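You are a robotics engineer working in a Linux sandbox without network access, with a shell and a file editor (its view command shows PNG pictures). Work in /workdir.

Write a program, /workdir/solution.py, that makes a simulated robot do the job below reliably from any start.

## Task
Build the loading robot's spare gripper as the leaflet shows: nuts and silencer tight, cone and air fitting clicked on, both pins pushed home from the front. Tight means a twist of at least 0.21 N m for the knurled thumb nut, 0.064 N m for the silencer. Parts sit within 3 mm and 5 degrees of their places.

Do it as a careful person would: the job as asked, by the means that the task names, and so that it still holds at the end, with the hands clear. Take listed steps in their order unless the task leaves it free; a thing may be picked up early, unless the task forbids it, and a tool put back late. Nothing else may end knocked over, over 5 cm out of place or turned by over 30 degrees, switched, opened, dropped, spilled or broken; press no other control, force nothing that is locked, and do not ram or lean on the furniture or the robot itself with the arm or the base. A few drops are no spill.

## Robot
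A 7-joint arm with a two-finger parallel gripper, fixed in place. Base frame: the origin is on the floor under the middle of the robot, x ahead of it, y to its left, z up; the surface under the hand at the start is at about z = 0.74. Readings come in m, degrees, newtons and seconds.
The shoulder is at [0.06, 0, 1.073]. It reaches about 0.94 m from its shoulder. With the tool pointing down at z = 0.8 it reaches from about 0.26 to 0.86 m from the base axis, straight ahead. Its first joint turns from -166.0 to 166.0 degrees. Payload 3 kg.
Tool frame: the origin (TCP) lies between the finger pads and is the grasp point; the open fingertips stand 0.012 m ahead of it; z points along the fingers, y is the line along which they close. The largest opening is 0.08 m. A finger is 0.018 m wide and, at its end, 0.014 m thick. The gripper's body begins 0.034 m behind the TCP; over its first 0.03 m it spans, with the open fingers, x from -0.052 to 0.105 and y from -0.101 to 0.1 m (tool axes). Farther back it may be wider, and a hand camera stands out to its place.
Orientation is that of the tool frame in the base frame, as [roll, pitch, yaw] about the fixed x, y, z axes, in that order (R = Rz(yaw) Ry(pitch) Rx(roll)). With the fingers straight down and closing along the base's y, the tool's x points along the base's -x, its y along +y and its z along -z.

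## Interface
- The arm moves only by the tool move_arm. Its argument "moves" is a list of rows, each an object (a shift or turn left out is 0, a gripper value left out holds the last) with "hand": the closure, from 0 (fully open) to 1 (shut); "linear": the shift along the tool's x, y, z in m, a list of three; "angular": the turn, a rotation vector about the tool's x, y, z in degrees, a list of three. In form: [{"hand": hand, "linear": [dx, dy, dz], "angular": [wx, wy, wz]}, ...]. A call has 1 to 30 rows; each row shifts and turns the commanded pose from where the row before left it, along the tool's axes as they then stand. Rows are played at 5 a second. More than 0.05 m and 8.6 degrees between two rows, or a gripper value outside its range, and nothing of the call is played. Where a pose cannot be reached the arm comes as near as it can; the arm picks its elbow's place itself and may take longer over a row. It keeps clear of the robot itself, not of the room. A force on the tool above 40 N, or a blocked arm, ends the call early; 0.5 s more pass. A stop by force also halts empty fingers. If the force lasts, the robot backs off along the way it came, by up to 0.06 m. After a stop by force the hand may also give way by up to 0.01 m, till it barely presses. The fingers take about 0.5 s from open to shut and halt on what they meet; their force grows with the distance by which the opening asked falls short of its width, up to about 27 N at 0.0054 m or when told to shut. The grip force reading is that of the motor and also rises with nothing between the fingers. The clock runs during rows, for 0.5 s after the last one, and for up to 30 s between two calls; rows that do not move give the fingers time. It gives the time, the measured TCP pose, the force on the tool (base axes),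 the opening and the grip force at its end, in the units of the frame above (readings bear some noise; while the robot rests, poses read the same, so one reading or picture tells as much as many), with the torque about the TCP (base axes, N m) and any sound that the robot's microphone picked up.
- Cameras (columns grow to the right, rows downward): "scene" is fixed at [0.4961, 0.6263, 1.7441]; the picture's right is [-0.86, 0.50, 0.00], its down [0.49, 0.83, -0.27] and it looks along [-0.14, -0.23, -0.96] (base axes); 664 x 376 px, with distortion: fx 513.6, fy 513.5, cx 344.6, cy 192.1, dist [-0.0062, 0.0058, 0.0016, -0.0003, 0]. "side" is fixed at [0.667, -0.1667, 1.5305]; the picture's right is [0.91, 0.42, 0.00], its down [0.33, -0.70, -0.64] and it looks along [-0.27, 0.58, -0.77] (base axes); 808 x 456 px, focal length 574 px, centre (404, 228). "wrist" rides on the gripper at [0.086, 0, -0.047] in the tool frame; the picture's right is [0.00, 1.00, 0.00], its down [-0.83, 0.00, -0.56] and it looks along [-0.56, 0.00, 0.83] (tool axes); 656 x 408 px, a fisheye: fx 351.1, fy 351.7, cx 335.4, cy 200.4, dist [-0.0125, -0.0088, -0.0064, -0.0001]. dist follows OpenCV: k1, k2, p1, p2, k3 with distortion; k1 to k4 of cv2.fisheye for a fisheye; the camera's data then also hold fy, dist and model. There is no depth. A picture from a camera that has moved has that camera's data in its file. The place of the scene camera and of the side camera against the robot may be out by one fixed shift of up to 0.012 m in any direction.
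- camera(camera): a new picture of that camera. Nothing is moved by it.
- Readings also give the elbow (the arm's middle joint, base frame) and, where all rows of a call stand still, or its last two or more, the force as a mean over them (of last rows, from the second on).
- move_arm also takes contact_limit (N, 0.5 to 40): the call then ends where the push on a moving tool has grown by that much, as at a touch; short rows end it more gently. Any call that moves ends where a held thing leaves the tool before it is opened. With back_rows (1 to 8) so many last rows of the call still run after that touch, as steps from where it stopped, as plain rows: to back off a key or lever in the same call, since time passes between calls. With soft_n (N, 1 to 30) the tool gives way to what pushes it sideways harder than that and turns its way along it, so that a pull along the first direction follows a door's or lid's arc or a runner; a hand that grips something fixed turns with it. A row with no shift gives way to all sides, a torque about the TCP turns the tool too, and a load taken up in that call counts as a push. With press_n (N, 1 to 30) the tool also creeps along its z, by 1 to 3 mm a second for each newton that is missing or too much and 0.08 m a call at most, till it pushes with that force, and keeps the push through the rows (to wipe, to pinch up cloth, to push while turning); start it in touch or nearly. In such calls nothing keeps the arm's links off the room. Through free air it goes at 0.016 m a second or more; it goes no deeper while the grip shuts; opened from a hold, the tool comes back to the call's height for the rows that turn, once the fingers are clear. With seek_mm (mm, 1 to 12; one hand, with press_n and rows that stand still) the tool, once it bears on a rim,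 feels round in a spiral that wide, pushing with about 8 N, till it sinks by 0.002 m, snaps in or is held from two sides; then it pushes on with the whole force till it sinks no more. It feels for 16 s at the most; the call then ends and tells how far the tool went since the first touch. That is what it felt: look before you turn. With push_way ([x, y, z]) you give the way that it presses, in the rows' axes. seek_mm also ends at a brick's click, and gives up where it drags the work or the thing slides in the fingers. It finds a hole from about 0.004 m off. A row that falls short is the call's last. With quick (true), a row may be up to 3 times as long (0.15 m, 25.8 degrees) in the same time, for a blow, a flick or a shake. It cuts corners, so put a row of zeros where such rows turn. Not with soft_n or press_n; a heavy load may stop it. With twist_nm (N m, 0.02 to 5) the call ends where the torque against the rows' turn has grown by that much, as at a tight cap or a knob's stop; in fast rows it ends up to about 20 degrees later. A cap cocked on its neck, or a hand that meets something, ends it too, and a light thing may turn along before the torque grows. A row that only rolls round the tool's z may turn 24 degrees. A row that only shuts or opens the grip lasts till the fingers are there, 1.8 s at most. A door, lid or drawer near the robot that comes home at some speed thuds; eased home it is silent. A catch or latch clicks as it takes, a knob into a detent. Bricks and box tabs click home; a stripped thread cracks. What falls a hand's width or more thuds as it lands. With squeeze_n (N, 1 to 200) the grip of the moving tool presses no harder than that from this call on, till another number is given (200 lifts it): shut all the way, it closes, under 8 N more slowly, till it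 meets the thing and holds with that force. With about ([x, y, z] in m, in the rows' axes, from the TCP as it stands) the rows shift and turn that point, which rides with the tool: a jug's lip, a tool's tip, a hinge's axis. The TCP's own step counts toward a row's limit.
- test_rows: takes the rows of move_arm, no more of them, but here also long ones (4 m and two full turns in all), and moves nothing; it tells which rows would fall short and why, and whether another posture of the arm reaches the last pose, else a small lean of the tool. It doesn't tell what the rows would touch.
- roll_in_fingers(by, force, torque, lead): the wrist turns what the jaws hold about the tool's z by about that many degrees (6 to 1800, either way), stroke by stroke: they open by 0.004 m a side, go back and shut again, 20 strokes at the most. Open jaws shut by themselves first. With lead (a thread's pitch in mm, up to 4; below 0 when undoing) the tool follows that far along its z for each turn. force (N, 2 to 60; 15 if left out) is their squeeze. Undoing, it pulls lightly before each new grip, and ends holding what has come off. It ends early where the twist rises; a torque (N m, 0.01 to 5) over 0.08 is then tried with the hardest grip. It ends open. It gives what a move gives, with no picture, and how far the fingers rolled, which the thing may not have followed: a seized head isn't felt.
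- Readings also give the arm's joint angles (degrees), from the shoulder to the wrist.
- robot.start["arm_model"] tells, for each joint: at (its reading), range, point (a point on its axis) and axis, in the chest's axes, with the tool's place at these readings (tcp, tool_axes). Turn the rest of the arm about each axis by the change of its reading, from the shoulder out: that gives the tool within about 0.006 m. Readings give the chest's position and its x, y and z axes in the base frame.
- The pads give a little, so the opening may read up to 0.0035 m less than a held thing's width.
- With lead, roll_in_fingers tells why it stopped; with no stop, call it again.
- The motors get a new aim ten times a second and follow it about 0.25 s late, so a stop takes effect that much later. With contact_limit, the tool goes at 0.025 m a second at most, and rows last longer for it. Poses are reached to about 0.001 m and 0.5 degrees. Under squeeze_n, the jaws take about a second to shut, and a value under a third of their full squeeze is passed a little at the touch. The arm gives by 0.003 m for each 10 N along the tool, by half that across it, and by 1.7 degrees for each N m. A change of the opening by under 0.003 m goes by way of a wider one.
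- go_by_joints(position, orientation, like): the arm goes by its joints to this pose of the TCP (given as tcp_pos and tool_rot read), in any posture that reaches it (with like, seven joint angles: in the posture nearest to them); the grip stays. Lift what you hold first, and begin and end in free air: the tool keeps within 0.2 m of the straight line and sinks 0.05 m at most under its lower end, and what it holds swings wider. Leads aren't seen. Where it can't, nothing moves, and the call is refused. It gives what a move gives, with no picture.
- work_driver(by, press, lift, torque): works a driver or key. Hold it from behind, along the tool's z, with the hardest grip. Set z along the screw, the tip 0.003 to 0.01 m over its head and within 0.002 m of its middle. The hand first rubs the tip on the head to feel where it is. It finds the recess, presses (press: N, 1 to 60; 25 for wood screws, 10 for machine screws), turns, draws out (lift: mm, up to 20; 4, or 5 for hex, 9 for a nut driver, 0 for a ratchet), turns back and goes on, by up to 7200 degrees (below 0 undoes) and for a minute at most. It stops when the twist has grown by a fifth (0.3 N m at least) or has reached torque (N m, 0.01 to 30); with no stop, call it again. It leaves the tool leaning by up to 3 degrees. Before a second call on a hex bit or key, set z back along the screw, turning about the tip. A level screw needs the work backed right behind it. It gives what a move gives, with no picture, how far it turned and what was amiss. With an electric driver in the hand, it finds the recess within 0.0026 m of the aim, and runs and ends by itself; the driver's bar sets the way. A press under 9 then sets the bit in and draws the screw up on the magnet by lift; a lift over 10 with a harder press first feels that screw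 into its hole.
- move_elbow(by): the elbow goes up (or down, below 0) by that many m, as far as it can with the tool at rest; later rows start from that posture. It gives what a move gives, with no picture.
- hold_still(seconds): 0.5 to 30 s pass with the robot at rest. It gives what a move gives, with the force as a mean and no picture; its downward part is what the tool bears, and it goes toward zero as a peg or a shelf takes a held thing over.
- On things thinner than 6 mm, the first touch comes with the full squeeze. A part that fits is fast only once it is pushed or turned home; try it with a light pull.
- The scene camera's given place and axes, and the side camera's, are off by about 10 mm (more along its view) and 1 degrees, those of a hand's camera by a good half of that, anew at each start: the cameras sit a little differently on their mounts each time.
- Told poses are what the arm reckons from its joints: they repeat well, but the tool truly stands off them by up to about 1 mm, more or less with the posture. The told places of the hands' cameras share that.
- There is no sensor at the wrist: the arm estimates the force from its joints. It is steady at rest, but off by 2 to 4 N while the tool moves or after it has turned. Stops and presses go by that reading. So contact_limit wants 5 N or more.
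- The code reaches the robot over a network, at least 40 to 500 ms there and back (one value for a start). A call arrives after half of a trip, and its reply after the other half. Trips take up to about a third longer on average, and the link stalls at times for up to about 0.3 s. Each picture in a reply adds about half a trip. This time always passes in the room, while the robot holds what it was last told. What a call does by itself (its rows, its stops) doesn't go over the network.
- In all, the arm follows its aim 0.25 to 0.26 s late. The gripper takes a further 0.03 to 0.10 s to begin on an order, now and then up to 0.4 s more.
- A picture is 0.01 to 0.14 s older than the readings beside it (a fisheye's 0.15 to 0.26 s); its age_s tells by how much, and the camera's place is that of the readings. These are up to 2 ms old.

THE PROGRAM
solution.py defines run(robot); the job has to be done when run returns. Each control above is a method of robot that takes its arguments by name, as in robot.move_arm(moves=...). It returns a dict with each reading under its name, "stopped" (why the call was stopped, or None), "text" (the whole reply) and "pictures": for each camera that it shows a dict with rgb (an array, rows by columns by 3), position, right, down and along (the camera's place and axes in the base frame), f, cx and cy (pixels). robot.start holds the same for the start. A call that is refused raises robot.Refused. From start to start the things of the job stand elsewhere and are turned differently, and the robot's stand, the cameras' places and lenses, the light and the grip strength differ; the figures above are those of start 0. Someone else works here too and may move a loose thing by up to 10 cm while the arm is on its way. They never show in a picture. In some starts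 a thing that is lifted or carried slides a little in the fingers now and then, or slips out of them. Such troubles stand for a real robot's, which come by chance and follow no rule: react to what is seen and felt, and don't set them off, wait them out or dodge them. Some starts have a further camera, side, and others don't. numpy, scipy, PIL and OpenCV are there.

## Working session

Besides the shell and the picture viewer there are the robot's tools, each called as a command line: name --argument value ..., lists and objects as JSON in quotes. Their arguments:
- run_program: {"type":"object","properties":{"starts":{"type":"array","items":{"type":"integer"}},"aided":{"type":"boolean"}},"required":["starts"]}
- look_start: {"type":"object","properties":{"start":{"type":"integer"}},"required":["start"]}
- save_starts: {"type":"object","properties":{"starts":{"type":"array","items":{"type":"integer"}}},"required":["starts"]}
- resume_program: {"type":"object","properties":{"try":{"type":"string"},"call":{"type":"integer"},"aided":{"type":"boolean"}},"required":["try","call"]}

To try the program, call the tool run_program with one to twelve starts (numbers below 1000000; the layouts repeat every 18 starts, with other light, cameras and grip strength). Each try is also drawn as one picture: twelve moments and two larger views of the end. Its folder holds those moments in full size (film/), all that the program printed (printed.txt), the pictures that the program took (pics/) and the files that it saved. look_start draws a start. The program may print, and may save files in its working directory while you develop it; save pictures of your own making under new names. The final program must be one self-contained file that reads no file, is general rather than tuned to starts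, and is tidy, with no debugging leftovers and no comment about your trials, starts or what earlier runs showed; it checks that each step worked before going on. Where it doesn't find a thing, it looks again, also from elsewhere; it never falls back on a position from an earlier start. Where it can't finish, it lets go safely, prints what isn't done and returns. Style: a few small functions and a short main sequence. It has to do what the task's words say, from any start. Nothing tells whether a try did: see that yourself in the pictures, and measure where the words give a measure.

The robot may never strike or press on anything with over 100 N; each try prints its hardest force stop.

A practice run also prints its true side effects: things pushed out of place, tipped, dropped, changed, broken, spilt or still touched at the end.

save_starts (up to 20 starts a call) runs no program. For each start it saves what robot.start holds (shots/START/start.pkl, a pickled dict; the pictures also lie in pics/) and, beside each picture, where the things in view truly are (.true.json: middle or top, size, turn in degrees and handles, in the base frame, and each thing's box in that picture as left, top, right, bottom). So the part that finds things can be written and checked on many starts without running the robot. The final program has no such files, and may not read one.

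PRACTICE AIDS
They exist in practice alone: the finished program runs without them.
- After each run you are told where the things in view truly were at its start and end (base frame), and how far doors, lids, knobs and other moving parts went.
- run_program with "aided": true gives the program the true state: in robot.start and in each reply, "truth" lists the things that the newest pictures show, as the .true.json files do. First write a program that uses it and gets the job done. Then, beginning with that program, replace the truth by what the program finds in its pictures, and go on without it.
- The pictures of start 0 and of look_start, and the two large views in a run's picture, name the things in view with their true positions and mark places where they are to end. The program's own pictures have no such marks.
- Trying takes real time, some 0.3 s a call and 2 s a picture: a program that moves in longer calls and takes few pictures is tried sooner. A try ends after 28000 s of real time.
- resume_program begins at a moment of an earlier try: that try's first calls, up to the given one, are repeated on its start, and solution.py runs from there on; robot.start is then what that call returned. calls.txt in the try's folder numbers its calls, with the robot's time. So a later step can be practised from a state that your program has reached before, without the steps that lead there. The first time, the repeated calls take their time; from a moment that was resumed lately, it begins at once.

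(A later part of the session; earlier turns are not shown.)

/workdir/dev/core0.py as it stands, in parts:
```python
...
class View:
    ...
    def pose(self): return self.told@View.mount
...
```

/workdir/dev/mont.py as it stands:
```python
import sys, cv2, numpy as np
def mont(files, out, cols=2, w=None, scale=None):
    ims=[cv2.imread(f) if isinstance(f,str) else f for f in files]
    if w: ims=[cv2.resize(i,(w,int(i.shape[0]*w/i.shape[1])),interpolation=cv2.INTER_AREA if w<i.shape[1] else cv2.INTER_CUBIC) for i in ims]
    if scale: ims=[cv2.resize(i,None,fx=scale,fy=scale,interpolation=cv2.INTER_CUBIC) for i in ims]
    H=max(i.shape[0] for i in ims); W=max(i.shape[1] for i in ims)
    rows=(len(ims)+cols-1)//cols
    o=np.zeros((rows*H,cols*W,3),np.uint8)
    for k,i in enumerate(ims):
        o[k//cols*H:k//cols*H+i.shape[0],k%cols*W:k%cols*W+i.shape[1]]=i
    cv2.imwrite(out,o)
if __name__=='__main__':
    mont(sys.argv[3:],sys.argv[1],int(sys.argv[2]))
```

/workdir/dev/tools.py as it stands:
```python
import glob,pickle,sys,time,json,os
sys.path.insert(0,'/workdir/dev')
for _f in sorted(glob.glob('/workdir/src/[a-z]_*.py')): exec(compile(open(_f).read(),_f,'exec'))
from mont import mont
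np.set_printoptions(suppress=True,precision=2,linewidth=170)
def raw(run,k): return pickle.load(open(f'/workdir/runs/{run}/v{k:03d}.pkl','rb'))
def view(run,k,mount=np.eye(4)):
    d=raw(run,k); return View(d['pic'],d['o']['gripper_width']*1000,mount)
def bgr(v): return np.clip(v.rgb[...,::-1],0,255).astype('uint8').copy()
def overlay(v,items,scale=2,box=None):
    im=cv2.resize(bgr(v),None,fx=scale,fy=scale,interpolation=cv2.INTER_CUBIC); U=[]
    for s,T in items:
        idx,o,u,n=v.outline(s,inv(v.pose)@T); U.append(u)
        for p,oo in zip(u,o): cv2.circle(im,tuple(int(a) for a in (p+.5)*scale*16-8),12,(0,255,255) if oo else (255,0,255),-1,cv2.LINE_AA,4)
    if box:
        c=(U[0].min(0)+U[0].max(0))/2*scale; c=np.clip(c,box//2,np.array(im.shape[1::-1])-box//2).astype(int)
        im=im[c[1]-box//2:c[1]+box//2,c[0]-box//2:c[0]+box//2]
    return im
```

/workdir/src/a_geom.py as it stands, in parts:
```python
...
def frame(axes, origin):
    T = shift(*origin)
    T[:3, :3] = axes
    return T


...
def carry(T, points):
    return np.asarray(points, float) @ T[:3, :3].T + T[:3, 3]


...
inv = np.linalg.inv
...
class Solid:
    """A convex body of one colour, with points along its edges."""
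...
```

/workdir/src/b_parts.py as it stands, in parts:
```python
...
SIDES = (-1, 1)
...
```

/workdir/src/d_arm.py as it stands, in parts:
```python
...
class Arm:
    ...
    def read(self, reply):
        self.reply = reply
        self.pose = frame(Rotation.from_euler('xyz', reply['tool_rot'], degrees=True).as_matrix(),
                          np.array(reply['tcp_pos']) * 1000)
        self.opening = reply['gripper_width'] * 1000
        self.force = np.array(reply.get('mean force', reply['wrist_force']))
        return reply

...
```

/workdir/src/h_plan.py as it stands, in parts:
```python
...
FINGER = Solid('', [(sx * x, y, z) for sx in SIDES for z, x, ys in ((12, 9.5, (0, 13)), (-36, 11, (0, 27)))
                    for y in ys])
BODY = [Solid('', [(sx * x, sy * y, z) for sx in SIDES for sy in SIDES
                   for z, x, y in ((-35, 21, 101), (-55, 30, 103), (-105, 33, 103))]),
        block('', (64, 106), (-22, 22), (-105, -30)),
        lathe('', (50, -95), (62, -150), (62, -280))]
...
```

```bash
cd /workdir; sed -e "s/'hardest press of base, trunk or arm so far: [0-9]* N',\? \?//; s/'stops so far: [^']*',\? \?//; s/; the commanded pose[^]]*//; s/the force on the tool changed by as much as was asked/CONTACT/" runs/006_start17/printed.txt | cut -c1-330
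```

```text
[ 4.137e+02  3.853e+02  7.717e+02 -1.000e-01  0.000e+00 -4.500e+01] [-4.4 -2.2  6.8 -0.8 -0.1  0.1]
fitting #30
  plan 0.74 lean 0.0 roll -65.0 w 17 place lean 0.0 roll -40.0
  refine [-0.54  0.47 -0.03  0.   -0.    0.  ] 0.78
   truth [300.2  75.1  -6.7] foot/top [-24.7  11.3] tilt 0 yaw 0 mine [299.5  75.1  -6.8]
   gripped #38 t 62.8 w 0.0146 F [0.4, 1.1, -1.9] M [-0.35, 0.07, 0.06] []
  in hand [ 0.45  0.09 -0.12  0.08 -0.52  0.  ] 0.8
   truth [-60.3 -53.8  33.2] foot/top [15.3 51.3] tilt 0 yaw 60 mine [-59.8 -55.3  33.2]
  over [-0.3 -0.4 11.7]
  left [-0.2  0.3  6.7]
   in #43 t 71.3 w 0.0146 F [0.0, 0.1, -0.3] M [-0.25, 0.27, 0.09] ["stopped in row 6: CONTACT]
  pressed [0.5 0.9 6.2]
   press #44 t 74.1 w 0.0146 F [-3.3, -2.0, 15.3] M [-0.01, -0.1, -0.04] []
  sought [-0.8 -0.9  0.2]
   seek #45 t 80.5 w 0.0146 F [0.6, 1.1, -1.3] M [-0.15, -0.07, 0.04] ['the tool went since the first touch: [-0.0006, -0.002, -0.0058]', 'heard: snap', 'stopped in row 5: it sank and bears again, or is held from two sides]
   open #46 t 81.8 w 0.0228 F [-0.7, -0.1, -0.2] M [-0.06, -0.18, -0.01] []
   truth [-60.3 -53.8   9.2] foot/top [-8.7 27.3] tilt 0 yaw 63 mine [-59.5 -55.4   9.2]
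silencer #50
  plan 0.8 lean 0.0 roll -31.0 w 17 place lean 0.0 roll -55.0
  refine [-0.09  0.47 -0.01  0.   -0.   -0.  ] 0.91
   gripped #58 t 102.9 w 0.0163 F [-1.0, -0.3, -0.5] M [0.06, -0.04, -0.03] []
  in hand [-0.02  0.16 -0.28 -0.23  0.29 -0.01] 0.8
  over [-0.2 -0.1 11.8]
  left [0.  0.6 7.8]
   in #63 t 110.9 w 0.0163 F [-0.2, 0.6, 0.7] M [-0.38, 0.13, -0.12] ["stopped in row 5: CONTACT]
  pressed [-0.2  0.9  7.5]
   press #64 t 113.7 w 0.0163 F [-2.8, 0.7, 4.9] M [-0.13, -0.45, 0.08] []
  rolled [0.1 0.9 7.3] roll -76.0
   roll #66 t 125.8 w 0.0279 F [-2.0, 0.8, 0.2] M [-0.3, -0.09, 0.05] ['fingers rolled: 9.0', 'strokes: 2', 'stopped: the twist at the wrist rose to the torque asked for']
   open #67 t 127.0 w 0.023 F [-2.4, 1.3, 0.4] M [-0.33, -0.17, 0.03] []
collar #71
  plan 2.16 lean 0.0 roll -23.0 w 50.6 place lean 0.0 roll -2.0
  refine [ 0.17 -0.9  -0.06 -0.    0.    0.  ] 0.88
   truth [-143.9  134.3  -27.5] foot/top [-31.7 -23.7] tilt 0 yaw -24 mine [-143.1  133.8  -27.6]
   gripped #80 t 148.1 w 0.0495 F [1.3, -0.9, -1.6] M [-0.29, -0.03, 0.01] []
  in hand [-1.16  0.22  0.17 -0.33 -0.71 -0.04] 0.58
   truth [-0.3  0.7 38.3] foot/top [34.3 42.3] tilt 1 yaw -15 mine [-0.2  0.8 37. ]
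  over [-0.3  0.  20.6]
  left [ 0.3  0.2 -0.6]
   in #87 t 159.9 w 0.0493 F [0.1, 1.4, 2.1] M [-0.03, 0.1, 0.08] ["stopped in row 14: CONTACT]
  pressed [ 0.1  0.1 -1.4]
   press #88 t 162.7 w 0.0495 F [-4.4, -2.5, 14.8] M [-0.1, 0.06, -0.04] []
   open #89 t 164.7 w 0.0564 F [-0.1, 2.1, 0.7] M [-0.14, -0.02, 0.15] []
   truth [ 0.4 -0.   4.3] foot/top [0.3 8.3] tilt 0 yaw -14 mine [0.1 0.1 2.6]
barrel #93
  plan 1.03 lean 0.0 roll 100.0 w 46.8 place lean 0.0 roll -2.0
  refine [ 0.65  0.5   0.01 -0.    0.    0.  ] 0.94
   truth [-197.5  -45.4   -2.7] foot/top [-31.7  26.3] tilt 0 yaw 155 mine [-197.4  -44.5   -2.7]
   gripped #102 t 186.3 w 0.0464 F [1.0, 1.1, 0.0] M [0.01, 0.01, -0.25] []
  in hand [ 0.19  0.08  0.05 -0.02 -0.44  0.01] 0.84
   truth [ 0.5 -0.1 61.3] foot/top [32.3 90.3] tilt 0 yaw 30 mine [ 1.1 -0.2 61.1]
  over [ 0.   0.2 13.1]
  left [0.8 0.1 0.3]
   in #108 t 198.2 w 0.0464 F [-0.2, 1.8, -0.6] M [-0.01, 0.09, -0.01] ["stopped in row 9: CONTACT]
  pressed [0.8 0.4 0. ]
   press #109 t 201.1 w 0.0464 F [-3.5, -3.2, 13.6] M [-0.04, 0.09, 0.09] []
   open #110 t 202.7 w 0.0524 F [-2.4, 0.4, -0.8] M [-0.03, -0.16, -0.06] []
   truth [-0.3  0.7 37.3] foot/top [ 8.3 66.3] tilt 0 yaw 30 mine [ 0.5  0.7 37. ]
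piston #114
  plan 0.08 lean 0.0 roll -40.0 w 11.4 place lean 0.0 roll -32.0
  refine [-0.18  0.04  0.02 -0.   -0.   -0.  ] 0.83
   truth [-180.5 -114.7   24.2] foot/top [-31.7  80.3] tilt 0 yaw 166 mine [-180.7 -114.8   24.2]
   gripped #123 t 220.3 w 0.0117 F [1.2, -1.1, 0.0] M [0.22, 0.14, 0.09] []
  in hand [ 1.63  0.11  0.64 -0.02 -1.37  0.1 ] 0.75
   truth [ 5.000e-01 -1.000e-01  1.373e+02] foot/top [ 81.3 193.3] tilt 0 yaw 150 mine [  0.4  -0.8 137.1]
  over [-0.4  0.1 52. ]
  left [ 0.3 -1.2 -1.4]
   in #128 t 232.5 w 0.0117 F [0.5, 0.1, 0.8] M [-0.21, -0.09, -0.24] ["stopped in row 28: CONTACT]
  pressed [ 1.2 -1.8 -1.4]
   press #129 t 235.3 w 0.0117 F [-1.9, -1.7, 13.6] M [-0.17, -0.06, -0.18] []
   open #130 t 237.4 w 0.0177 F [1.3, 0.3, 0.9] M [-0.08, 0.05, -0.21] []
   truth [-0.3  0.6 72.3] foot/top [ 16.3 128.3] tilt 0 yaw 150 mine [-0.1  2.3 72.1]
spring #134
  plan 2.04 lean 0.0 roll -75.0 w 20.4 place lean 0.0 roll -47.0
  refine [0. 0. 0. 0. 0. 0.] 0.0
   truth [153.9  19.2 -15.7] foot/top [-31.7   0.3] tilt 0 yaw 167 mine [216.1 -14.7 -15.8]
   gripped #143 t 264.9 w 0.0 F [-0.4, -0.7, -2.0] M [0.04, -0.01, -0.21] []
  in hand [ 0.86 -0.69  1.15  0.22  0.48 -0.01] 0.17
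   truth [137.6  28.4 -15.7] foot/top [-31.7   0.3] tilt 0 yaw 167 mine [  0.9  -0.7 158.3]
  over [ 0.4  0.1 61.4]
  left [ 0.2 -0.8 37.8]
   in #149 t 275.9 w 0.0 F [-1.9, -1.1, 4.1] M [-0.09, -0.51, -0.11] ["stopped in row 15: CONTACT]
  sought [ 0.9 -3.5 38. ]
   seek #150 t 293.2 w 0.0 F [-2.5, -4.5, 9.1] M [0.28, -0.65, 0.1] ['the tool went since the first touch: [-0.001, 0.0022, 0.0003]']
   open #151 t 294.9 w 0.026 F [-4.0, -2.0, 3.4] M [0.22, -0.82, -0.33] []
   truth [137.6  28.4 -15.7] foot/top [-31.7   0.3] tilt 0 yaw 167 mine [ -3.    1.7 126. ]
head #155
  plan 4.47 lean 0.0 roll 50.0 w 44 place lean 0.0 roll 46.0
  refine [ 0.21 -0.13 -0.17  0.    0.    0.  ] 0.9
   truth [  12.5 -146.4  -13.9] foot/top [-31.7   4.3] tilt 0 yaw 2 mine [  12.8 -146.3  -14. ]
   gripped #164 t 313.7 w 0.044 F [-0.5, -0.2, -1.4] M [0.13, -0.03, 0.11] []
  in hand [-1.    0.36  0.95 -0.03  6.25  0.3 ] 0.89
   truth [  1.9  -0.2 158.3] foot/top [129.3 187.3] tilt 7 yaw -1 mine [ 2.000e+00 -1.000e-01  1.583e+02]
  over [-0.  -0.  65.6]
  left [-1.2  0.1  0.4]
   in #171 t 329.1 w 0.044 F [-1.9, 0.8, -3.6] M [-0.21, -0.04, 0.01] ["stopped in row 5: CONTACT]
  pressed [-1.3  0.5  0.2]
   press #172 t 331.8 w 0.044 F [-3.6, -2.3, 11.9] M [-0.14, -0.15, 0.1] []
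   open #173 t 333.6 w 0.05 F [-0.2, 0.4, -1.2] M [-0.09, 0.29, 0.11] []
   truth [-1.  -0.1 85.3] foot/top [ 67.3 103.3] tilt 0 yaw 0 mine [-1.1  0.5 85.2]
nut #177
  plan 0.39 lean 10.0 roll -36.0 w 28.8 place lean 10.0 roll 19.0
  refine [-0.05  0.51 -0.01 -0.    0.   -0.  ] 0.55
   truth [-225.8 -175.5  -21.8] foot/top [-31.7 -10.7] tilt 0 yaw 15 mine [-226.2 -175.1  -21.8]
   gripped #188 t 355.4 w 0.0286 F [-0.8, 0.0, -1.2] M [0.05, -0.22, -0.03] []
  in hand [-0.37  0.16  0.38 -0.19 -0.93 -0.04] 0.89
   truth [-79.4  -0.9 117.3] foot/top [107.3 128.3] tilt 0 yaw 45 mine [-79.1  -0.8 116.8]
  over [ 0.1 -0.5 12.5]
  left [-0.   0.3  7.7]
   in #194 t 364.2 w 0.0286 F [-1.8, -0.6, 0.1] M [0.11, -0.18, -0.04] ["stopped in row 5: CONTACT]
  pressed [0.  0.3 7.7]
   press #195 t 367.0 w 0.0286 F [-1.4, -1.8, 4.5] M [-0.02, 0.0, -0.1] []
   truth [-80.1  -0.1  99.3] foot/top [ 88.3 109.3] tilt 0 yaw 46 mine [-80.2   0.2  98.7]
  rolled [ 4.3 -6.4  5.4] roll -161.0
   roll #197 t 388.0 w 0.0449 F [-0.9, -0.2, 2.1] M [0.18, -0.37, -0.12] ['fingers rolled: 360.0', 'strokes: 3']
  rolled [ 4.1 -6.   4.9] roll -161.0
   roll #198 t 418.4 w 0.0439 F [-1.9, -0.4, 3.4] M [0.37, -0.33, -0.11] ['fingers rolled: 360.0', 'strokes: 3']
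  rolled [ 4.2 -6.5  5.5] roll -162.0
   roll #199 t 448.7 w 0.0439 F [-1.3, 0.2, 2.4] M [0.31, -0.16, 0.05] ['fingers rolled: 360.0', 'strokes: 3']
  rolled [ 3.7 -5.8  6.9] roll -162.0
   roll #200 t 479.1 w 0.0439 F [-3.2, -1.7, 2.5] M [0.53, -0.59, 0.05] ['fingers rolled: 360.0', 'strokes: 3']
  rolled [ 3.3 -5.7  9.9] roll -162.0
   roll #201 t 509.2 w 0.0439 F [-0.5, -0.9, 3.3] M [0.34, -0.19, -0.24] ['fingers rolled: 360.0', 'strokes: 3']
  rolled [ 2.7 -5.  12. ] roll -162.0
   roll #202 t 539.1 w 0.0439 F [-2.7, -2.1, 3.1] M [0.55, -0.27, -0.12] ['fingers rolled: 360.0', 'strokes: 3']
  rolled [-5.   5.8 15.1] roll -43.0
   roll #203 t 569.1 w 0.0 F [-0.2, 0.4, 0.4] M [0.21, -0.16, -0.25] ['fingers rolled: 109.0', 'strokes: 2', 'stopped: the grip shut on nothing']
   open #204 t 570.2 w 0.035 F [0.0, 0.0, 0.5] M [0.2, -0.17, -0.25] []
   truth [-80.1  -0.1  91.3] foot/top [ 81.3 102.3] tilt 0 yaw 36 mine [-80.   0.  91.]
nut #208
  plan 0.3 lean 0.0 roll -39.0 w 28.8 place lean 0.0 roll 36.0
  refine [ 0.04  0.01 -0.02 -0.    0.   -0.  ] 0.69
   truth [-334.7  -92.1  -21.7] foot/top [-31.7 -10.7] tilt 0 yaw 1 mine [-334.7  -92.   -21.7]
   gripped #216 t 587.9 w 0.0277 F [0.5, -0.6, 0.7] M [0.09, 0.04, 0.12] []
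  in hand [-0.07  0.16 -0.13 -0.01 -0.86 -0.  ] 0.82
   truth [ 80.4   0.6 116.3] foot/top [105.3 126.3] tilt 0 yaw 30 mine [ 80.3   0.4 115.5]
  over [-0.5  0.1 13.2]
  left [-0.1  0.4  7.9]
   in #222 t 597.5 w 0.0279 F [1.4, 0.4, 1.3] M [0.19, 0.19, 0.1] ["stopped in row 5: CONTACT]
  pressed [-0.1  0.4  7.9]
   press #223 t 600.3 w 0.0277 F [-0.3, -1.1, 7.2] M [0.13, 0.29, 0.09] []
   truth [79.7 -0.1 99.3] foot/top [ 88.3 109.3] tilt 0 yaw 30 mine [79.6  0.3 98.9]
  rolled [ 0.4 -0.1  6.4] roll -143.0
   roll #225 t 621.1 w 0.0439 F [0.8, 0.8, 3.0] M [0.29, -0.15, 0.41] ['fingers rolled: 360.0', 'strokes: 3']
  rolled [ 0.8 -0.5  5.5] roll -143.0
   roll #226 t 649.8 w 0.0439 F [1.9, 1.4, 2.2] M [0.34, -0.06, 0.36] ['fingers rolled: 360.0', 'strokes: 3']
  rolled [10.6 -1.2 12.7] roll 178.0
   roll #227 t 711.9 w 0.076 F [21.7, -2.0, 3.1] M [0.21, -0.54, 0.19] ['fingers rolled: 280.0', 'strokes: 4']
  rolled [ 0.4 -0.6 10.7] roll 179.0
   roll #228 t 742.7 w 0.0437 F [2.3, -0.1, 4.1] M [0.36, 0.02, 0.36] ['fingers rolled: 360.0', 'strokes: 3']
  rolled [ 0.5 -0.4  9.6] roll 179.0
   roll #229 t 772.2 w 0.0428 F [3.2, 0.2, 2.7] M [0.26, 0.08, 0.45] ['fingers rolled: 360.0', 'strokes: 3']
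  rolled [0.3 0.8 9.5] roll 178.0
   roll #230 t 801.9 w 0.0428 F [1.6, 0.7, 4.5] M [0.25, 0.02, 0.22] ['fingers rolled: 360.0', 'strokes: 3']
  rolled [-0.  -0.4  9. ] roll -42.0
   roll #231 t 839.1 w 0.0432 F [4.0, 0.9, 1.7] M [-0.07, 0.2, 0.18] ['fingers rolled: 215.0', 'strokes: 4', 'stopped: the twist at the wrist rose to the torque asked for']
   open #232 t 840.3 w 0.035 F [3.4, 1.9, 1.8] M [-0.05, 0.28, 0.24] []
   truth [79.7 -0.1 91.3] foot/top [ 81.3 102.3] tilt 0 yaw 13 mine [80.  0. 91.]
bush #236
  plan 2.27 lean 10.0 roll -42.0 w 24.6 place lean 10.0 roll 43.0
  refine [ 0.33 -0.41 -0.02  0.   -0.   -0.  ] 0.83
   truth [-238.6  155.5  -12.5] foot/top [-31.7   6.3] tilt 0 yaw 54 mine [-238.1  155.4  -12.5]
   gripped #244 t 861.0 w 0.0247 F [0.0, 0.3, 1.0] M [-0.15, -0.01, 0.01] []
  in hand [ 0.65  0.07 -0.3  -0.17  0.16  0.01] 0.92
   truth [ -0.9  -0.2 163.3] foot/top [144.3 182.3] tilt 0 yaw 120 mine [  1.   -0.2 163.3]
  over [-0.3  0.4 63.6]
  left [-0.2 -1.3 13. ]
   in #249 t 874.1 w 0.0247 F [-2.4, 0.7, -0.4] M [-0.13, -0.05, 0.38] ["stopped in row 29: CONTACT]
  pressed [-0.7 -2.5 10.6]
   press #250 t 876.9 w 0.0247 F [-3.9, -4.1, 14.2] M [-0.26, -0.22, 0.32] []
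  sought [-0.7 -2.4 -0.8]
   seek #251 t 881.7 w 0.0247 F [-1.2, -0.4, 0.9] M [-0.02, 0.01, 0.32] ['the tool went since the first touch: [-0.0004, -0.0002, -0.0115]', 'stopped in row 5: it sank and bears again, or is held from two sides]
   open #252 t 882.9 w 0.0308 F [-0.2, -0.6, 0.3] M [0.01, 0.07, 0.32] []
   truth [-0.2  0.6 88.3] foot/top [ 69.3 107.3] tilt 0 yaw 121 mine [ 2.3  0.4 86.6]
cone #256
  plan 0.33 lean 0.0 roll -36.0 w 25 place lean 0.0 roll -47.0
  refine [ 0.67 -0.47 -0.03  0.    0.   -0.  ] 0.86
   truth [-305.1   55.   -17.6] foot/top [-31.7  -3.7] tilt 0 yaw 174 mine [-304.3   55.2  -17.6]
   gripped #264 t 900.4 w 0.0238 F [1.2, -0.1, -0.2] M [-0.1, -0.01, -0.19] []
  in hand [-0.11  0.13  0.05 -0.03 -0.38  0.  ] 0.67
   truth [ -0.2   0.5 159.3] foot/top [145.3 173.3] tilt 0 yaw 135 mine [  0.6   0.4 158.8]
  over [ 0.1 -0.3 17.8]
  left [ 0.3 -0.1 -0.3]
   in #269 t 909.8 w 0.0238 F [1.1, 1.0, 0.3] M [-0.12, 0.03, 0.1] ['heard: snap', "stopped in row 12: CONTACT]
  pressed [ 0.9 -1.4 -0.1]
   press #270 t 912.6 w 0.0238 F [-1.6, -2.4, 15.3] M [-0.27, -0.04, 0.03] []
   open #271 t 914.2 w 0.0308 F [2.3, 0.9, 2.0] M [-0.24, 0.18, 0.09] []
   truth [ 5.000e-01 -1.000e-01  1.283e+02] foot/top [114.3 142.3] tilt 0 yaw 121 mine [  0.3   1.5 128.7]
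jaw #275
  plan 0.1 lean 0.0 roll -21.0 w 8 place lean 0.0 roll -51.0
  refine [ 0.43  0.23  0.   -0.   -0.    0.28] 0.89
   truth [ 338.5 -128.5   10. ] foot/top [-31.7  53.3] tilt 0 yaw 165 mine [ 338.6 -128.1   10.1]
   gripped #284 t 931.6 w 0.0078 F [0.7, -0.4, 1.9] M [-0.09, 0.29, 0.02] []
  in hand [ 0.47  0.24  0.06 -0.05 -0.23 -0.24] 0.69
   truth [-32.   -3.  162.3] foot/top [120.3 205.3] tilt 0 yaw -180 mine [-32.4  -2.5 161.9]
  over [-0.3 -0.1 24.7]
  left [-0.2 -0.4 -0.4]
   in #290 t 943.3 w 0.0078 F [-0.7, -0.1, 3.9] M [-0.08, -0.25, 0.01] []
  pressed [-0.2 -0.8 -0.5]
   press #291 t 946.1 w 0.0078 F [-2.3, -2.2, 12.7] M [-0.31, -0.34, 0.13] []
   open #292 t 948.9 w 0.0139 F [-1.8, 1.5, 0.5] M [-0.41, -0.42, 0.02] []
   truth [-3.060e+01 -1.000e-01  1.233e+02] foot/top [ 81.3 166.3] tilt 0 yaw -180 mine [-30.9   0.8 123.3]
jaw #296
  plan 6.99 lean 40.0 roll -19.0 w 8 place lean 40.0 roll -44.0
  refine [-0.51 -0.8   0.   -0.   -0.   -0.43] 0.96
   truth [-52.6  96.8  10.4] foot/top [-31.7  53.3] tilt 0 yaw 33 mine [-52.4  95.9  10.4]
   gripped #305 t 967.6 w 0.0078 F [-0.7, 0.8, 1.2] M [0.0, 0.16, 0.07] []
  in hand [ 0.36  0.34 -0.81  0.08  0.56  0.23] 0.94
   truth [ 31.6  -0.2 161.3] foot/top [118.3 203.3] tilt 0 yaw 0 mine [ 31.5  -0.3 161.4]
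  over [ 0.2  0.  24.5]
  left [ 0.6 -0.5  0.2]
   in #310 t 977.5 w 0.0078 F [0.6, 0.0, 0.1] M [-0.04, 0.05, -0.13] ["stopped in row 16: CONTACT]
  pressed [ 0.8 -0.5  0.1]
   press #311 t 980.4 w 0.0078 F [-2.9, -2.5, 13.1] M [-0.1, 0.03, -0.1] []
   open #312 t 982.8 w 0.0138 F [0.4, 0.1, 0.5] M [0.11, -0.01, -0.21] []
   truth [ 3.160e+01 -1.000e-01  1.233e+02] foot/top [ 81.3 166.3] tilt 0 yaw 0 mine [ 31.7  -0.2 123.9]
pin #316
  plan 4.24 lean 18.0 roll -21.0 w 15.4 place lean 20.0 roll -51.0
  refine [ 0.52  0.34 -0.08  0.   -0.    0.33] 0.76
   truth [ 189.3 -125.1  -15.9] foot/top [-24.7  -6.7] tilt 5 yaw 0 mine [ 189.4 -124.4  -16. ]
   gripped #324 t 1000.8 w 0.0182 F [-1.5, -2.4, 1.4] M [0.29, -0.05, -0.18] []
  in hand [-0.16  0.   -0.37 -0.01 -0.28 -0.02] 0.24
   truth [-31.3 -74.4  89.2] foot/top [ 79.3 100.3] tilt 8 yaw 0 mine [-31.8 -75.3  92.7]
  over [ -0.3   0.  -50.9]
  left [  0.1  -0.  -47.4]
   in #330 t 1011.9 w 0.0145 F [-0.8, -0.5, 0.0] M [0.04, -0.11, -0.04] ["stopped in row 4: CONTACT]
  pressed [ -0.9  -0.4 -17.8]
   press #331 t 1014.7 w 0.0143 F [-4.6, -0.3, 3.3] M [-0.03, -0.54, -0.2] []
  sought [-4.5  0.5 -4. ]
   seek #332 t 1024.3 w 0.0145 F [-2.5, -1.2, -2.6] M [0.07, -0.37, -0.05] ['the tool went since the first touch: [0.0054, 0.0066, 0.004]', 'stopped in row 5: it sank and bears again, or is held from two sides]
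   open #333 t 1025.5 w 0.0214 F [-2.0, -2.0, -0.3] M [0.14, -0.41, -0.11] []
   truth [-31.4 -15.   92.3] foot/top [ 80.3 103.3] tilt 15 yaw -1 mine [-31.2 -15.4  98.2]
pin #337
  plan 4.32 lean 18.0 roll -14.0 w 15.4 place lean 20.0 roll -44.0
  refine [-0.42 -0.38 -0.13  0.   -0.    0.35] 0.71
   truth [ 249.4 -124.3  -15.9] foot/top [-24.7  -6.7] tilt 5 yaw 0 mine [ 249.4 -124.9  -16. ]
   gripped #346 t 1044.3 w 0.0184 F [3.0, -1.2, 1.0] M [-0.22, -0.36, -0.31] []
  in hand [ 0.13 -0.21  0.25  0.06  0.38  0.1 ] 0.47
   truth [ 248.7 -125.   -15.9] foot/top [-24.7  -6.7] tilt 8 yaw 0 mine [ 249.4 -125.2  -14.2]
  over [ -0.5  -0.2 -51. ]
  left [ -0.6  -0.8 -11.3]
   in #351 t 1055.0 w 0.0145 F [-1.6, -0.6, 1.7] M [0.38, 0.06, -0.11] ["stopped in row 23: CONTACT]
  pressed [-0.6 -1.2 -9.9]
   press #352 t 1057.8 w 0.0146 F [-10.4, -8.6, 9.4] M [-0.04, 0.03, -0.14] []
  sought [-0.6  0.3 -1.9]
   seek #353 t 1066.8 w 0.0146 F [-2.6, -2.4, 0.1] M [0.31, -0.06, 0.13] ['the tool went since the first touch: [0.0042, 0.0057, 0.0011]', 'stopped in row 5: it sank and bears again, or is held from two sides]
   open #354 t 1068.0 w 0.0216 F [-2.0, -1.5, -0.3] M [0.33, -0.11, 0.06] []
   truth [ 31.6 -12.8  92.3] foot/top [ 81.3 103.3] tilt 15 yaw -2 mine [ 31.6 -13.4  96.4]
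pad #358
  plan 0.37 lean 0.0 roll -50.0 w 16.8 place lean 0.0 roll -51.0
  refine [-0.32 -0.71 -0.    0.    0.    0.2 ] 0.86
   truth [255.6 146.5 -14.7] foot/top [-31.7   2.3] tilt 0 yaw -24 mine [255.9 145.8 -14.7]
   gripped #369 t 1089.8 w 0.0165 F [-0.5, 0.8, -1.3] M [-0.42, -0.07, -0.11] []
  in hand [ 0.31 -0.05 -0.14  0.01  0.38 -0.07] 1.0
   truth [-31.3   0.5 198.3] foot/top [181.3 215.3] tilt 0 yaw 0 mine [-31.4  -0.7 199.1]
  over [ 0.2  0.6 33.2]
  left [ 0.4 -0.1  0.5]
   in #376 t 1103.4 w 0.0165 F [0.4, 0.8, 1.1] M [0.08, 0.02, -0.17] ["stopped in row 20: CONTACT]
  pressed [0.1 0.7 0.3]
   press #377 t 1106.2 w 0.0163 F [-2.8, -0.7, 16.5] M [-0.28, 0.16, 0.04] []
   open #378 t 1108.0 w 0.0224 F [1.5, 2.2, 0.8] M [-0.1, 0.07, -0.15] []
   truth [-31.3   0.5 153.3] foot/top [136.3 170.3] tilt 0 yaw 0 mine [-31.    0.7 153.2]
pad #382
  plan 0.62 lean 0.0 roll -52.0 w 40.8 place lean 0.0 roll 46.0
  refine [-0.33 -0.16 -0.07  0.   -0.   -0.05] 0.84
   truth [ -32.7 -197.3  -14.9] foot/top [-31.7   2.3] tilt 0 yaw 93 mine [ -32.8 -197.6  -15. ]
   gripped #390 t 1124.8 w 0.0405 F [1.4, 1.6, -2.2] M [-0.01, 0.29, 0.2] []
  in hand [-0.36  0.16  0.39  0.04 -0.58  0.04] 1.0
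   truth [ 30.2  -0.2 198.3] foot/top [181.3 215.3] tilt 0 yaw -180 mine [ 30.8  -0.4 198.3]
  over [-0.3  0.3 33.2]
  left [-0.6  0.2  0.1]
   in #395 t 1136.7 w 0.0405 F [-3.4, -2.5, -0.1] M [0.25, -0.18, 0.18] ["stopped in row 19: CONTACT]
  pressed [-0.5 -0.7 -0.3]
   press #396 t 1139.5 w 0.0405 F [-4.8, -3.5, 15.2] M [0.09, 0.15, -0.09] []
   open #397 t 1141.3 w 0.0466 F [-3.0, 0.4, -0.3] M [0.07, -0.23, -0.14] []
   truth [ 30.9   0.6 153.3] foot/top [136.3 170.3] tilt 0 yaw -180 mine [ 31.5   0.6 152.6]
```

View /workdir/runs/006_start17/film.png

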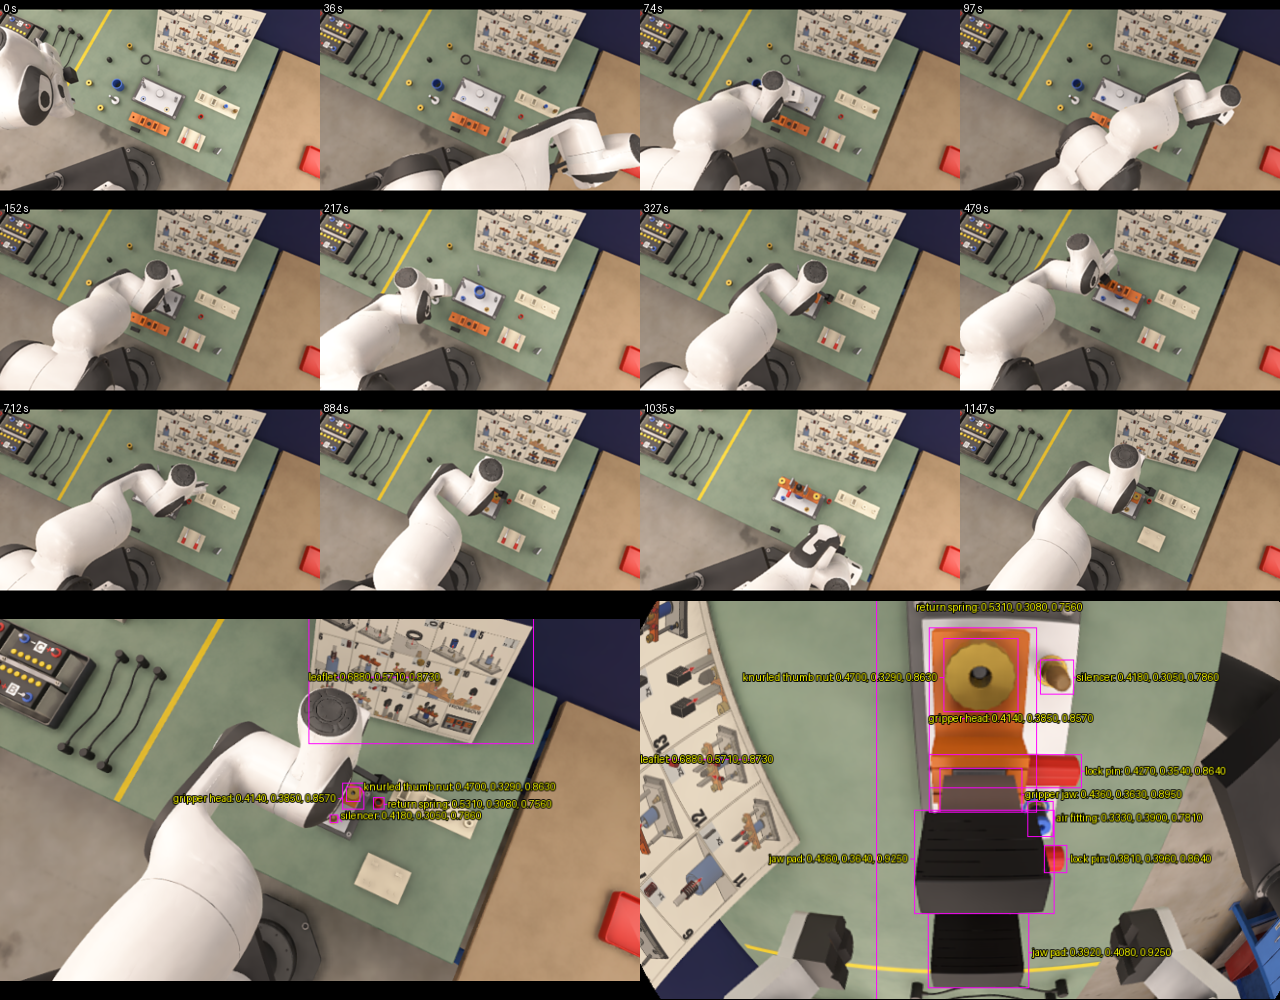

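```bash
cd /workdir; cat > dev/show.sh <<'E'
#!/bin/bash
sed -e "s/'hardest press of base, trunk or arm so far: [0-9]* N',\? \?//; s/'stops so far: [^']*',\? \?//; s/; the commanded pose[^]]*//; s/the force on the tool changed by as much as was asked/CONTACT/; s/it sank and bears again, or is held from two sides/SANK/; s/the tool went since the first touch/went/; s/ M \[[^]]*\]//; s/foot\/top \[[^]]*\]//" "$@" | cut -c1-230
E
chmod +x dev/show.sh; dev/show.sh runs/006_start1/printed.txt | grep -v -e "open #" -e "  over" | head -170
```

```text
[ 491.1 -308.4  772.4   -0.     0.  -135.1] [-4.4 -2.1  2.4  0.3  0.1  0.2]
fitting #30
  plan 0.46 lean 10.0 roll -85.0 w 17 place lean 10.0 roll -48.0
  refine [ 0.59 -2.23  0.04  0.   -0.   -0.  ] 0.69
   truth [299.4  75.3  -7.4]  tilt 0 yaw 0 mine [300.6  77.3  -7.4]
   gripped #41 t 54.8 w 0.0146 F [-1.7, 1.4, 1.2] []
  in hand [ 0.03  0.63 -1.12  0.04  0.16 -0.01] 0.81
   truth [-60.9 -55.6  32.6]  tilt 0 yaw 75 mine [-61.1 -54.3  33.6]
  left [0.6 0.9 0.4]
   in #46 t 62.9 w 0.0146 F [1.8, -1.6, 0.3] ['heard: snap', "stopped in row 8: CONTACT]
  pressed [0.7 0.9 0.4]
   press #47 t 65.5 w 0.0146 F [-1.8, -1.2, 14.5] []
   truth [-60.9 -54.2   8.6]  tilt 0 yaw 75 mine [-60.7 -53.1   9.4]
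silencer #52
  plan 0.81 lean 0.0 roll -36.0 w 17 place lean 0.0 roll -63.0
  refine [ 1.88 -0.86  0.02 -0.    0.    0.  ] 0.87
   gripped #61 t 86.4 w 0.0162 F [-2.2, 0.6, -0.1] []
  in hand [-0.72  0.6  -0.73  0.01 -0.2   0.  ] 0.74
  left [0.2 0.8 9.1]
   in #67 t 94.2 w 0.0162 F [0.0, 0.0, 0.5] ["stopped in row 4: CONTACT]
  pressed [0.4 0.6 8.9]
   press #68 t 96.8 w 0.0162 F [-0.9, -0.4, 5.5] []
  rolled [0.1 0.4 8.8] roll -67.0
   roll #70 t 112.1 w 0.0 F [0.7, 0.1, 0.1] ['fingers rolled: 1.0', 'strokes: 1', 'stopped: the grip shut on nothing']
collar #75
  plan 1.21 lean 0.0 roll -42.0 w 50.6 place lean 0.0 roll -100.0
  refine [ 1.22 -0.11  0.08  0.   -0.   -0.  ] 0.78
   truth [-420.  -105.9  -28.3]  tilt 0 yaw 144 mine [-420.8 -105.   -28.2]
   gripped #86 t 133.5 w 0.0573 F [1.1, 0.0, 0.0] []
  in hand [ 0.33 -0.35 -0.36 -0.11 -0.71 -0.03] 0.03
   truth [-419.3 -106.6  -28.3]  tilt 0 yaw 144 mine [ 0.1 -1.7 37.4]
  left [-0.8 -0.4 -0.1]
   in #93 t 145.3 w 0.0573 F [0.9, 0.6, 1.7] ["stopped in row 13: CONTACT]
  pressed [-0.7 -0.4 -0.2]
   press #94 t 147.9 w 0.0574 F [-1.9, 3.8, 13.0] []
   truth [-419.3 -106.6  -28.3]  tilt 0 yaw 144 mine [-0.3 -0.8  3.8]
barrel #99
  plan 0.26 lean 0.0 roll -22.0 w 46.8 place lean 0.0 roll -10.0
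  refine [ 1.29 -0.64  0.13 -0.    0.   -0.  ] 0.65
   truth [-193.2  -22.7   -3.3]  tilt 0 yaw -23 mine [-193.7  -21.3   -3.2]
   gripped #107 t 165.5 w 0.0463 F [-0.9, -0.3, 0.0] []
  in hand [ 0.61  0.91 -1.22  0.34  0.32 -0.06] 0.83
   truth [ 0.5 -1.  61.6]  tilt 0 yaw -30 mine [ 0.7 -1.  62.7]
  left [-0.5 -0.3 -2.4]
   in #113 t 174.2 w 0.0463 F [-0.5, 0.6, -0.2] []
  pressed [-0.6  0.6 -7.3]
   press #114 t 176.8 w 0.0463 F [0.1, 3.4, 13.9] []
  sought [-2.4 -0.2 -7.2]
   seek #115 t 193.6 w 0.0462 F [-10.3, -7.8, 8.1] ['went: [0.0008, 0.0009, 0.0001]', ]
   truth [-0.9 -1.  28.6]  tilt 0 yaw -23 mine [-1.7  0.6 29.8]
piston #120
  plan 0.08 lean 0.0 roll -36.0 w 11.4 place lean 0.0 roll -40.0
  refine [ 0.04 -0.76  0.01 -0.   -0.   -0.  ] 0.71
   truth [-361.6   39.2   23.7]  tilt 0 yaw 48 mine [-361.1   39.7   23.7]
   gripped #129 t 210.7 w 0.0116 F [-1.0, -0.8, -1.2] []
  in hand [ 1.28  0.74 -1.08  0.1  -1.34  0.01] 0.77
   truth [ -0.9   0.4 137.6]  tilt 0 yaw 15 mine [  0.2   0.3 137.5]
  left [ 0.1 -0.  -1.1]
   in #135 t 223.4 w 0.0116 F [1.1, 1.4, 0.8] ["stopped in row 29: CONTACT]
  pressed [ 0.1  0.6 -1.1]
   press #136 t 226.0 w 0.0116 F [-0.7, 2.3, 11.3] []
   truth [-0.9 -1.  71.6]  tilt 0 yaw 14 mine [ 0.   0.2 72.4]
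spring #141
  plan 2.03 lean 0.0 roll -52.0 w 20.4 place lean 0.0 roll -25.0
  refine [ 0.85 -1.02  0.02  0.   -0.   -0.  ] 0.75
   truth [  48.9 -123.9  -16.4]  tilt 0 yaw -47 mine [  49.  -122.6  -16.4]
   gripped #149 t 248.6 w 0.0202 F [-0.4, 0.6, -2.4] []
  in hand [ 0.87  0.92 -1.01  0.18 -1.36  0.01] 0.73
   truth [  0.5  -1.  160.6]  tilt 0 yaw -15 mine [ -0.3  -0.6 161.8]
  left [ 1.4 -0.2 -2.7]
   in #155 t 261.0 w 0.0202 F [1.9, 1.0, 0.1] []
   truth [-1.6 -1.7 45.6]  tilt 0 yaw -16 mine [ 1.3 -0.6 85.3]
head #160
  plan 1.4 lean 10.0 roll 26.0 w 44 place lean 10.0 roll 32.0
  refine [-0.55 -0.26  0.07  0.   -0.    0.03] 0.95
   truth [ -35.1 -187.1  -14.4]  tilt 0 yaw 6 mine [ -34.6 -187.3  -14.3]
   gripped #169 t 278.0 w 0.044 F [-0.2, 0.6, 0.2] []
  in hand [ 0.17  1.05 -0.5   0.57  0.2   0.28] 0.91
   truth [ -0.2   1.1 162.6]  tilt 0 yaw 0 mine [  0.4   0.7 162.8]
  left [ 0.2 -0.9  0.5]
   in #176 t 292.2 w 0.044 F [0.2, -1.3, 0.3] []
  pressed [ 0.3 -1.1  0.5]
   press #177 t 294.8 w 0.044 F [-1.9, -1.3, 11.6] []
   truth [-0.2 -0.3 84.6]  tilt 0 yaw 0 mine [ 0.3 -1.  85.5]
nut #182
  plan 0.36 lean 10.0 roll -28.0 w 28.8 place lean 10.0 roll 12.0
  refine [ 1.46 -0.39 -0.01  0.    0.    0.  ] 0.68
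   truth [-200.  -123.1  -22.4]  tilt 0 yaw 23 mine [-200.8 -121.8  -22.4]
   gripped #191 t 313.1 w 0.0283 F [-1.1, -0.6, -0.3] []
  in hand [-0.42  0.87 -0.49  0.07 -0.64  0.02] 0.73
   truth [-79.4  -0.5 115.6]  tilt 0 yaw 44 mine [-80.2  -0.9 116. ]
  left [-0.3 -0.3  9.9]
   in #196 t 319.3 w 0.0283 F [-0.8, 0.0, 0.4] ["stopped in row 4: CONTACT]
  pressed [-0.2 -0.2  9.9]
   press #197 t 321.9 w 0.0283 F [-1.4, -0.1, 5.0] []
   truth [-79.4  -0.5 101.6]  tilt 0 yaw 44 mine [-80.   -0.2 100.9]
  rolled [-0.6 -2.9  8.3] roll 52.0
   roll #199 t 345.6 w 0.0 F [0.3, -1.0, -1.0] ['heard: thud', 'fingers rolled: 140.0', 'strokes: 2', 'stopped: the grip shut on nothing']
   truth [ 79.4 149.1 -18.4]  tilt 90 yaw 111 mine [-80.  -0.  91.]
nut #204
  plan 0.26 lean 0.0 roll -34.0 w 28.8 place lean 0.0 roll 29.0
  refine [ 2.03 -0.24  0.01  0.    0.    0.  ] 0.79
   truth [-284.9 -104.9  -22.3]  tilt 0 yaw 8 mine [-286.2 -103.3  -22.3]
   gripped #212 t 362.1 w 0.0276 F [-0.6, -1.4, 0.0] []
  in hand [ 0.47  1.   -1.33  0.04 -0.49 -0.01] 0.78
   truth [ 81.8  -1.6 117.6]  tilt 0 yaw 30 mine [ 80.9  -2.  117.8]
  left [-0.6  0.1 10.2]
   in #217 t 368.9 w 0.0276 F [0.1, 0.6, 0.4] ["stopped in row 4: CONTACT]
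  pressed [-1.3  0.2  8.4]
   press #218 t 371.5 w 0.0276 F [2.2, 1.9, 4.5] []
   truth [79.  -0.1 98.6]  tilt 0 yaw 30 mine [78.8 -0.5 99.4]
  rolled [1.3 0.2 7.5] roll -151.0
   roll #220 t 390.8 w 0.0428 F [-2.2, 4.9, 1.2] ['fingers rolled: 360.0', 'strokes: 3']
  rolled [0.5 0.7 6.3] roll -151.0
   roll #221 t 419.3 w 0.044 F [-2.6, 4.8, 2.0] ['fingers rolled: 360.0', 'strokes: 3']
  rolled [0.5 0.5 4.1] roll -151.0
   roll #222 t 448.1 w 0.044 F [-1.2, 5.2, 1.4] ['fingers rolled: 360.0', 'strokes: 3']
  rolled [0.3 1.  2.8] roll -152.0
   roll #223 t 476.6 w 0.044 F [-2.3, 5.1, 0.4] ['fingers rolled: 360.0', 'strokes: 3']
  rolled [0.1 0.9 1.5] roll -152.0
   roll #224 t 504.7 w 0.044 F [-1.5, 5.9, 1.4] ['fingers rolled: 360.0', 'strokes: 3']
  rolled [0.2 1.1 0.3] roll -152.0
   roll #225 t 532.6 w 0.043 F [-2.2, 5.0, 2.0] ['fingers rolled: 360.0', 'strokes: 3']
  rolled [ 2.5 -1.4  2.4] roll -152.0
   roll #226 t 562.7 w 0.0435 F [-1.8, 6.1, 0.8] ['fingers rolled: 360.0', 'strokes: 3']
  rolled [-0.7  1.7  5.9] roll -153.0
   roll #227 t 593.8 w 0.0444 F [-1.2, 6.0, 0.9] ['fingers rolled: 360.0', 'strokes: 3']
  rolled [0.2 0.4 6.6] roll -153.0
   roll #228 t 625.6 w 0.0444 F [-1.2, 4.6, 0.0] ['fingers rolled: 360.0', 'strokes: 3']
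  rolled [0.2 0.6 9.7] roll -152.0
   roll #229 t 656.6 w 0.0442 F [-1.6, 4.9, 1.2] ['fingers rolled: 360.0', 'strokes: 3']
  rolled [ 0.8  0.5 10.9] roll -152.0
   roll #230 t 686.3 w 0.0442 F [-2.2, 5.1, 0.6] ['fingers rolled: 360.0', 'strokes: 3']
  rolled [ 1.6 -0.4 11.3] roll -152.0
   roll #231 t 716.6 w 0.0441 F [-1.2, 4.4, 2.1] ['fingers rolled: 360.0', 'strokes: 3']
   truth [79.  -0.1 90.6]  tilt 0 yaw 4 mine [80.  0. 91.]
bush #236
  plan 1.97 lean 0.0 roll -41.0 w 24.6 place lean 0.0 roll 35.0
  refine [ 0.96  0.06  0.02  0.   -0.   -0.  ] 0.81
   truth [-196.2   45.2  -13.3]  tilt 0 yaw 45 mine [-196.9   45.8  -13.3]
   gripped #246 t 741.7 w 0.0239 F [-1.1, 0.9, 1.3] []
  in hand [-0.08  0.09 -0.08 -0.04 -0.07 -0.  ] 0.0
   truth [-193.3   46.6  -13.3]  tilt 0 yaw 45 mine [-198.5   47.5   66. ]
  left [ 0.2 -0.5 38.9]
   in #252 t 751.2 w 0.0 F [0.7, -1.0, 1.4] ["stopped in row 15: CONTACT]
  pressed [ 0.9 -0.3 38.5]
   press #253 t 753.8 w 0.0 F [-1.5, 1.0, 13.0] []
  sought [-0.6  1.5 38.8]
   seek #254 t 770.6 w 0.0 F [1.5, -1.9, 6.9] ['went: [-0.0005, 0.0022, 0.0003]', ]
   truth [-193.3   46.6  -13.3]  tilt 0 yaw 45 mine [ -1.3  -1.  126.2]
cone #259
  plan 3.46 lean 0.0 roll -41.0 w 25 place lean 0.0 roll -100.0
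  refine [ 1.61 -0.6   0.02  0.    0.    0.  ] 0.95
   truth [-276.8   49.3  -18.3]  tilt 0 yaw -9 mine [-277.5   50.8  -18.3]
   gripped #270 t 796.6 w 0.0237 F [-0.2, -1.0, -0.2] []
  in hand [-0.21 -0.61 -0.44  0.14  0.04  0.  ] 0.47
   truth [ -0.2  -0.3 159.6]  tilt 0 yaw -89 mine [  1.1   0.2 159. ]
  left [-0.1 -0.  -1.7]
   in #276 t 806.5 w 0.0237 F [-0.7, 2.0, 4.1] ['heard: snap', ]
  pressed [-0.4 -0.2 -1.8]
   press #277 t 809.1 w 0.0237 F [-0.8, 1.1, 15.0] []
   truth [ -0.9   0.4 127.6]  tilt 0 yaw -90 mine [ -0.3   0.4 127. ]
jaw #282
  plan 0.42 lean 0.0 roll -7.0 w 31.6 place lean 0.0 roll 32.0
  refine [ 0.48  0.23  0.01 -0.   -0.    0.41] 0.47
   truth [145.8 142.2   9.6]  tilt 0 yaw 123 mine [145.4 142.3   9.6]
   gripped #290 t 825.1 w 0.0318 F [-1.3, -0.4, 0.7] []
  in hand [ 0.34  0.77 -2.83  0.   -0.07  0.07] 0.71
   truth [-31.3  -0.4 161.6]  tilt 0 yaw -180 mine [-30.5  -0.6 164.1]
  left [ 0.6  0.4 21.7]
```

```bash
cd /workdir; cat > /tmp/t3.py <<'E'
exec(open('dev/tools.py').read())
ims=[]
for k in range(3):
    d=raw('006_start0',k); p=d['pic']; o=d['o']
    T=frame(Rotation.from_euler('xyz', o['tool_rot'], degrees=True).as_matrix(), np.array(o['tcp_pos'])*1000)
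    C=frame(np.c_[p['right'],p['down'],p['along']],np.array(p['position'])*1000)
    im=cv2.resize(p['rgb'][...,::-1],None,fx=2,fy=2,interpolation=cv2.INTER_CUBIC)
    def pr(P):
        q=carry(inv(C)@T,P); return (q[:,:2]/q[:,2:]*p['f']+[p['cx'],p['cy']]+.5)*2
    for s in BODY+[Solid('',FINGER.corners*[1,s,1]+[0,s*40,0]) for s in SIDES]:
        cv2.polylines(im,[cv2.convexHull(pr(s.corners).astype(np.int32))],True,(0,0,255),1,cv2.LINE_AA)
    ims.append(im[:800,480:1150])
mont(ims,'/tmp/m.png',3)
E
python3 /tmp/t3.py
```

```text
(no output)
```

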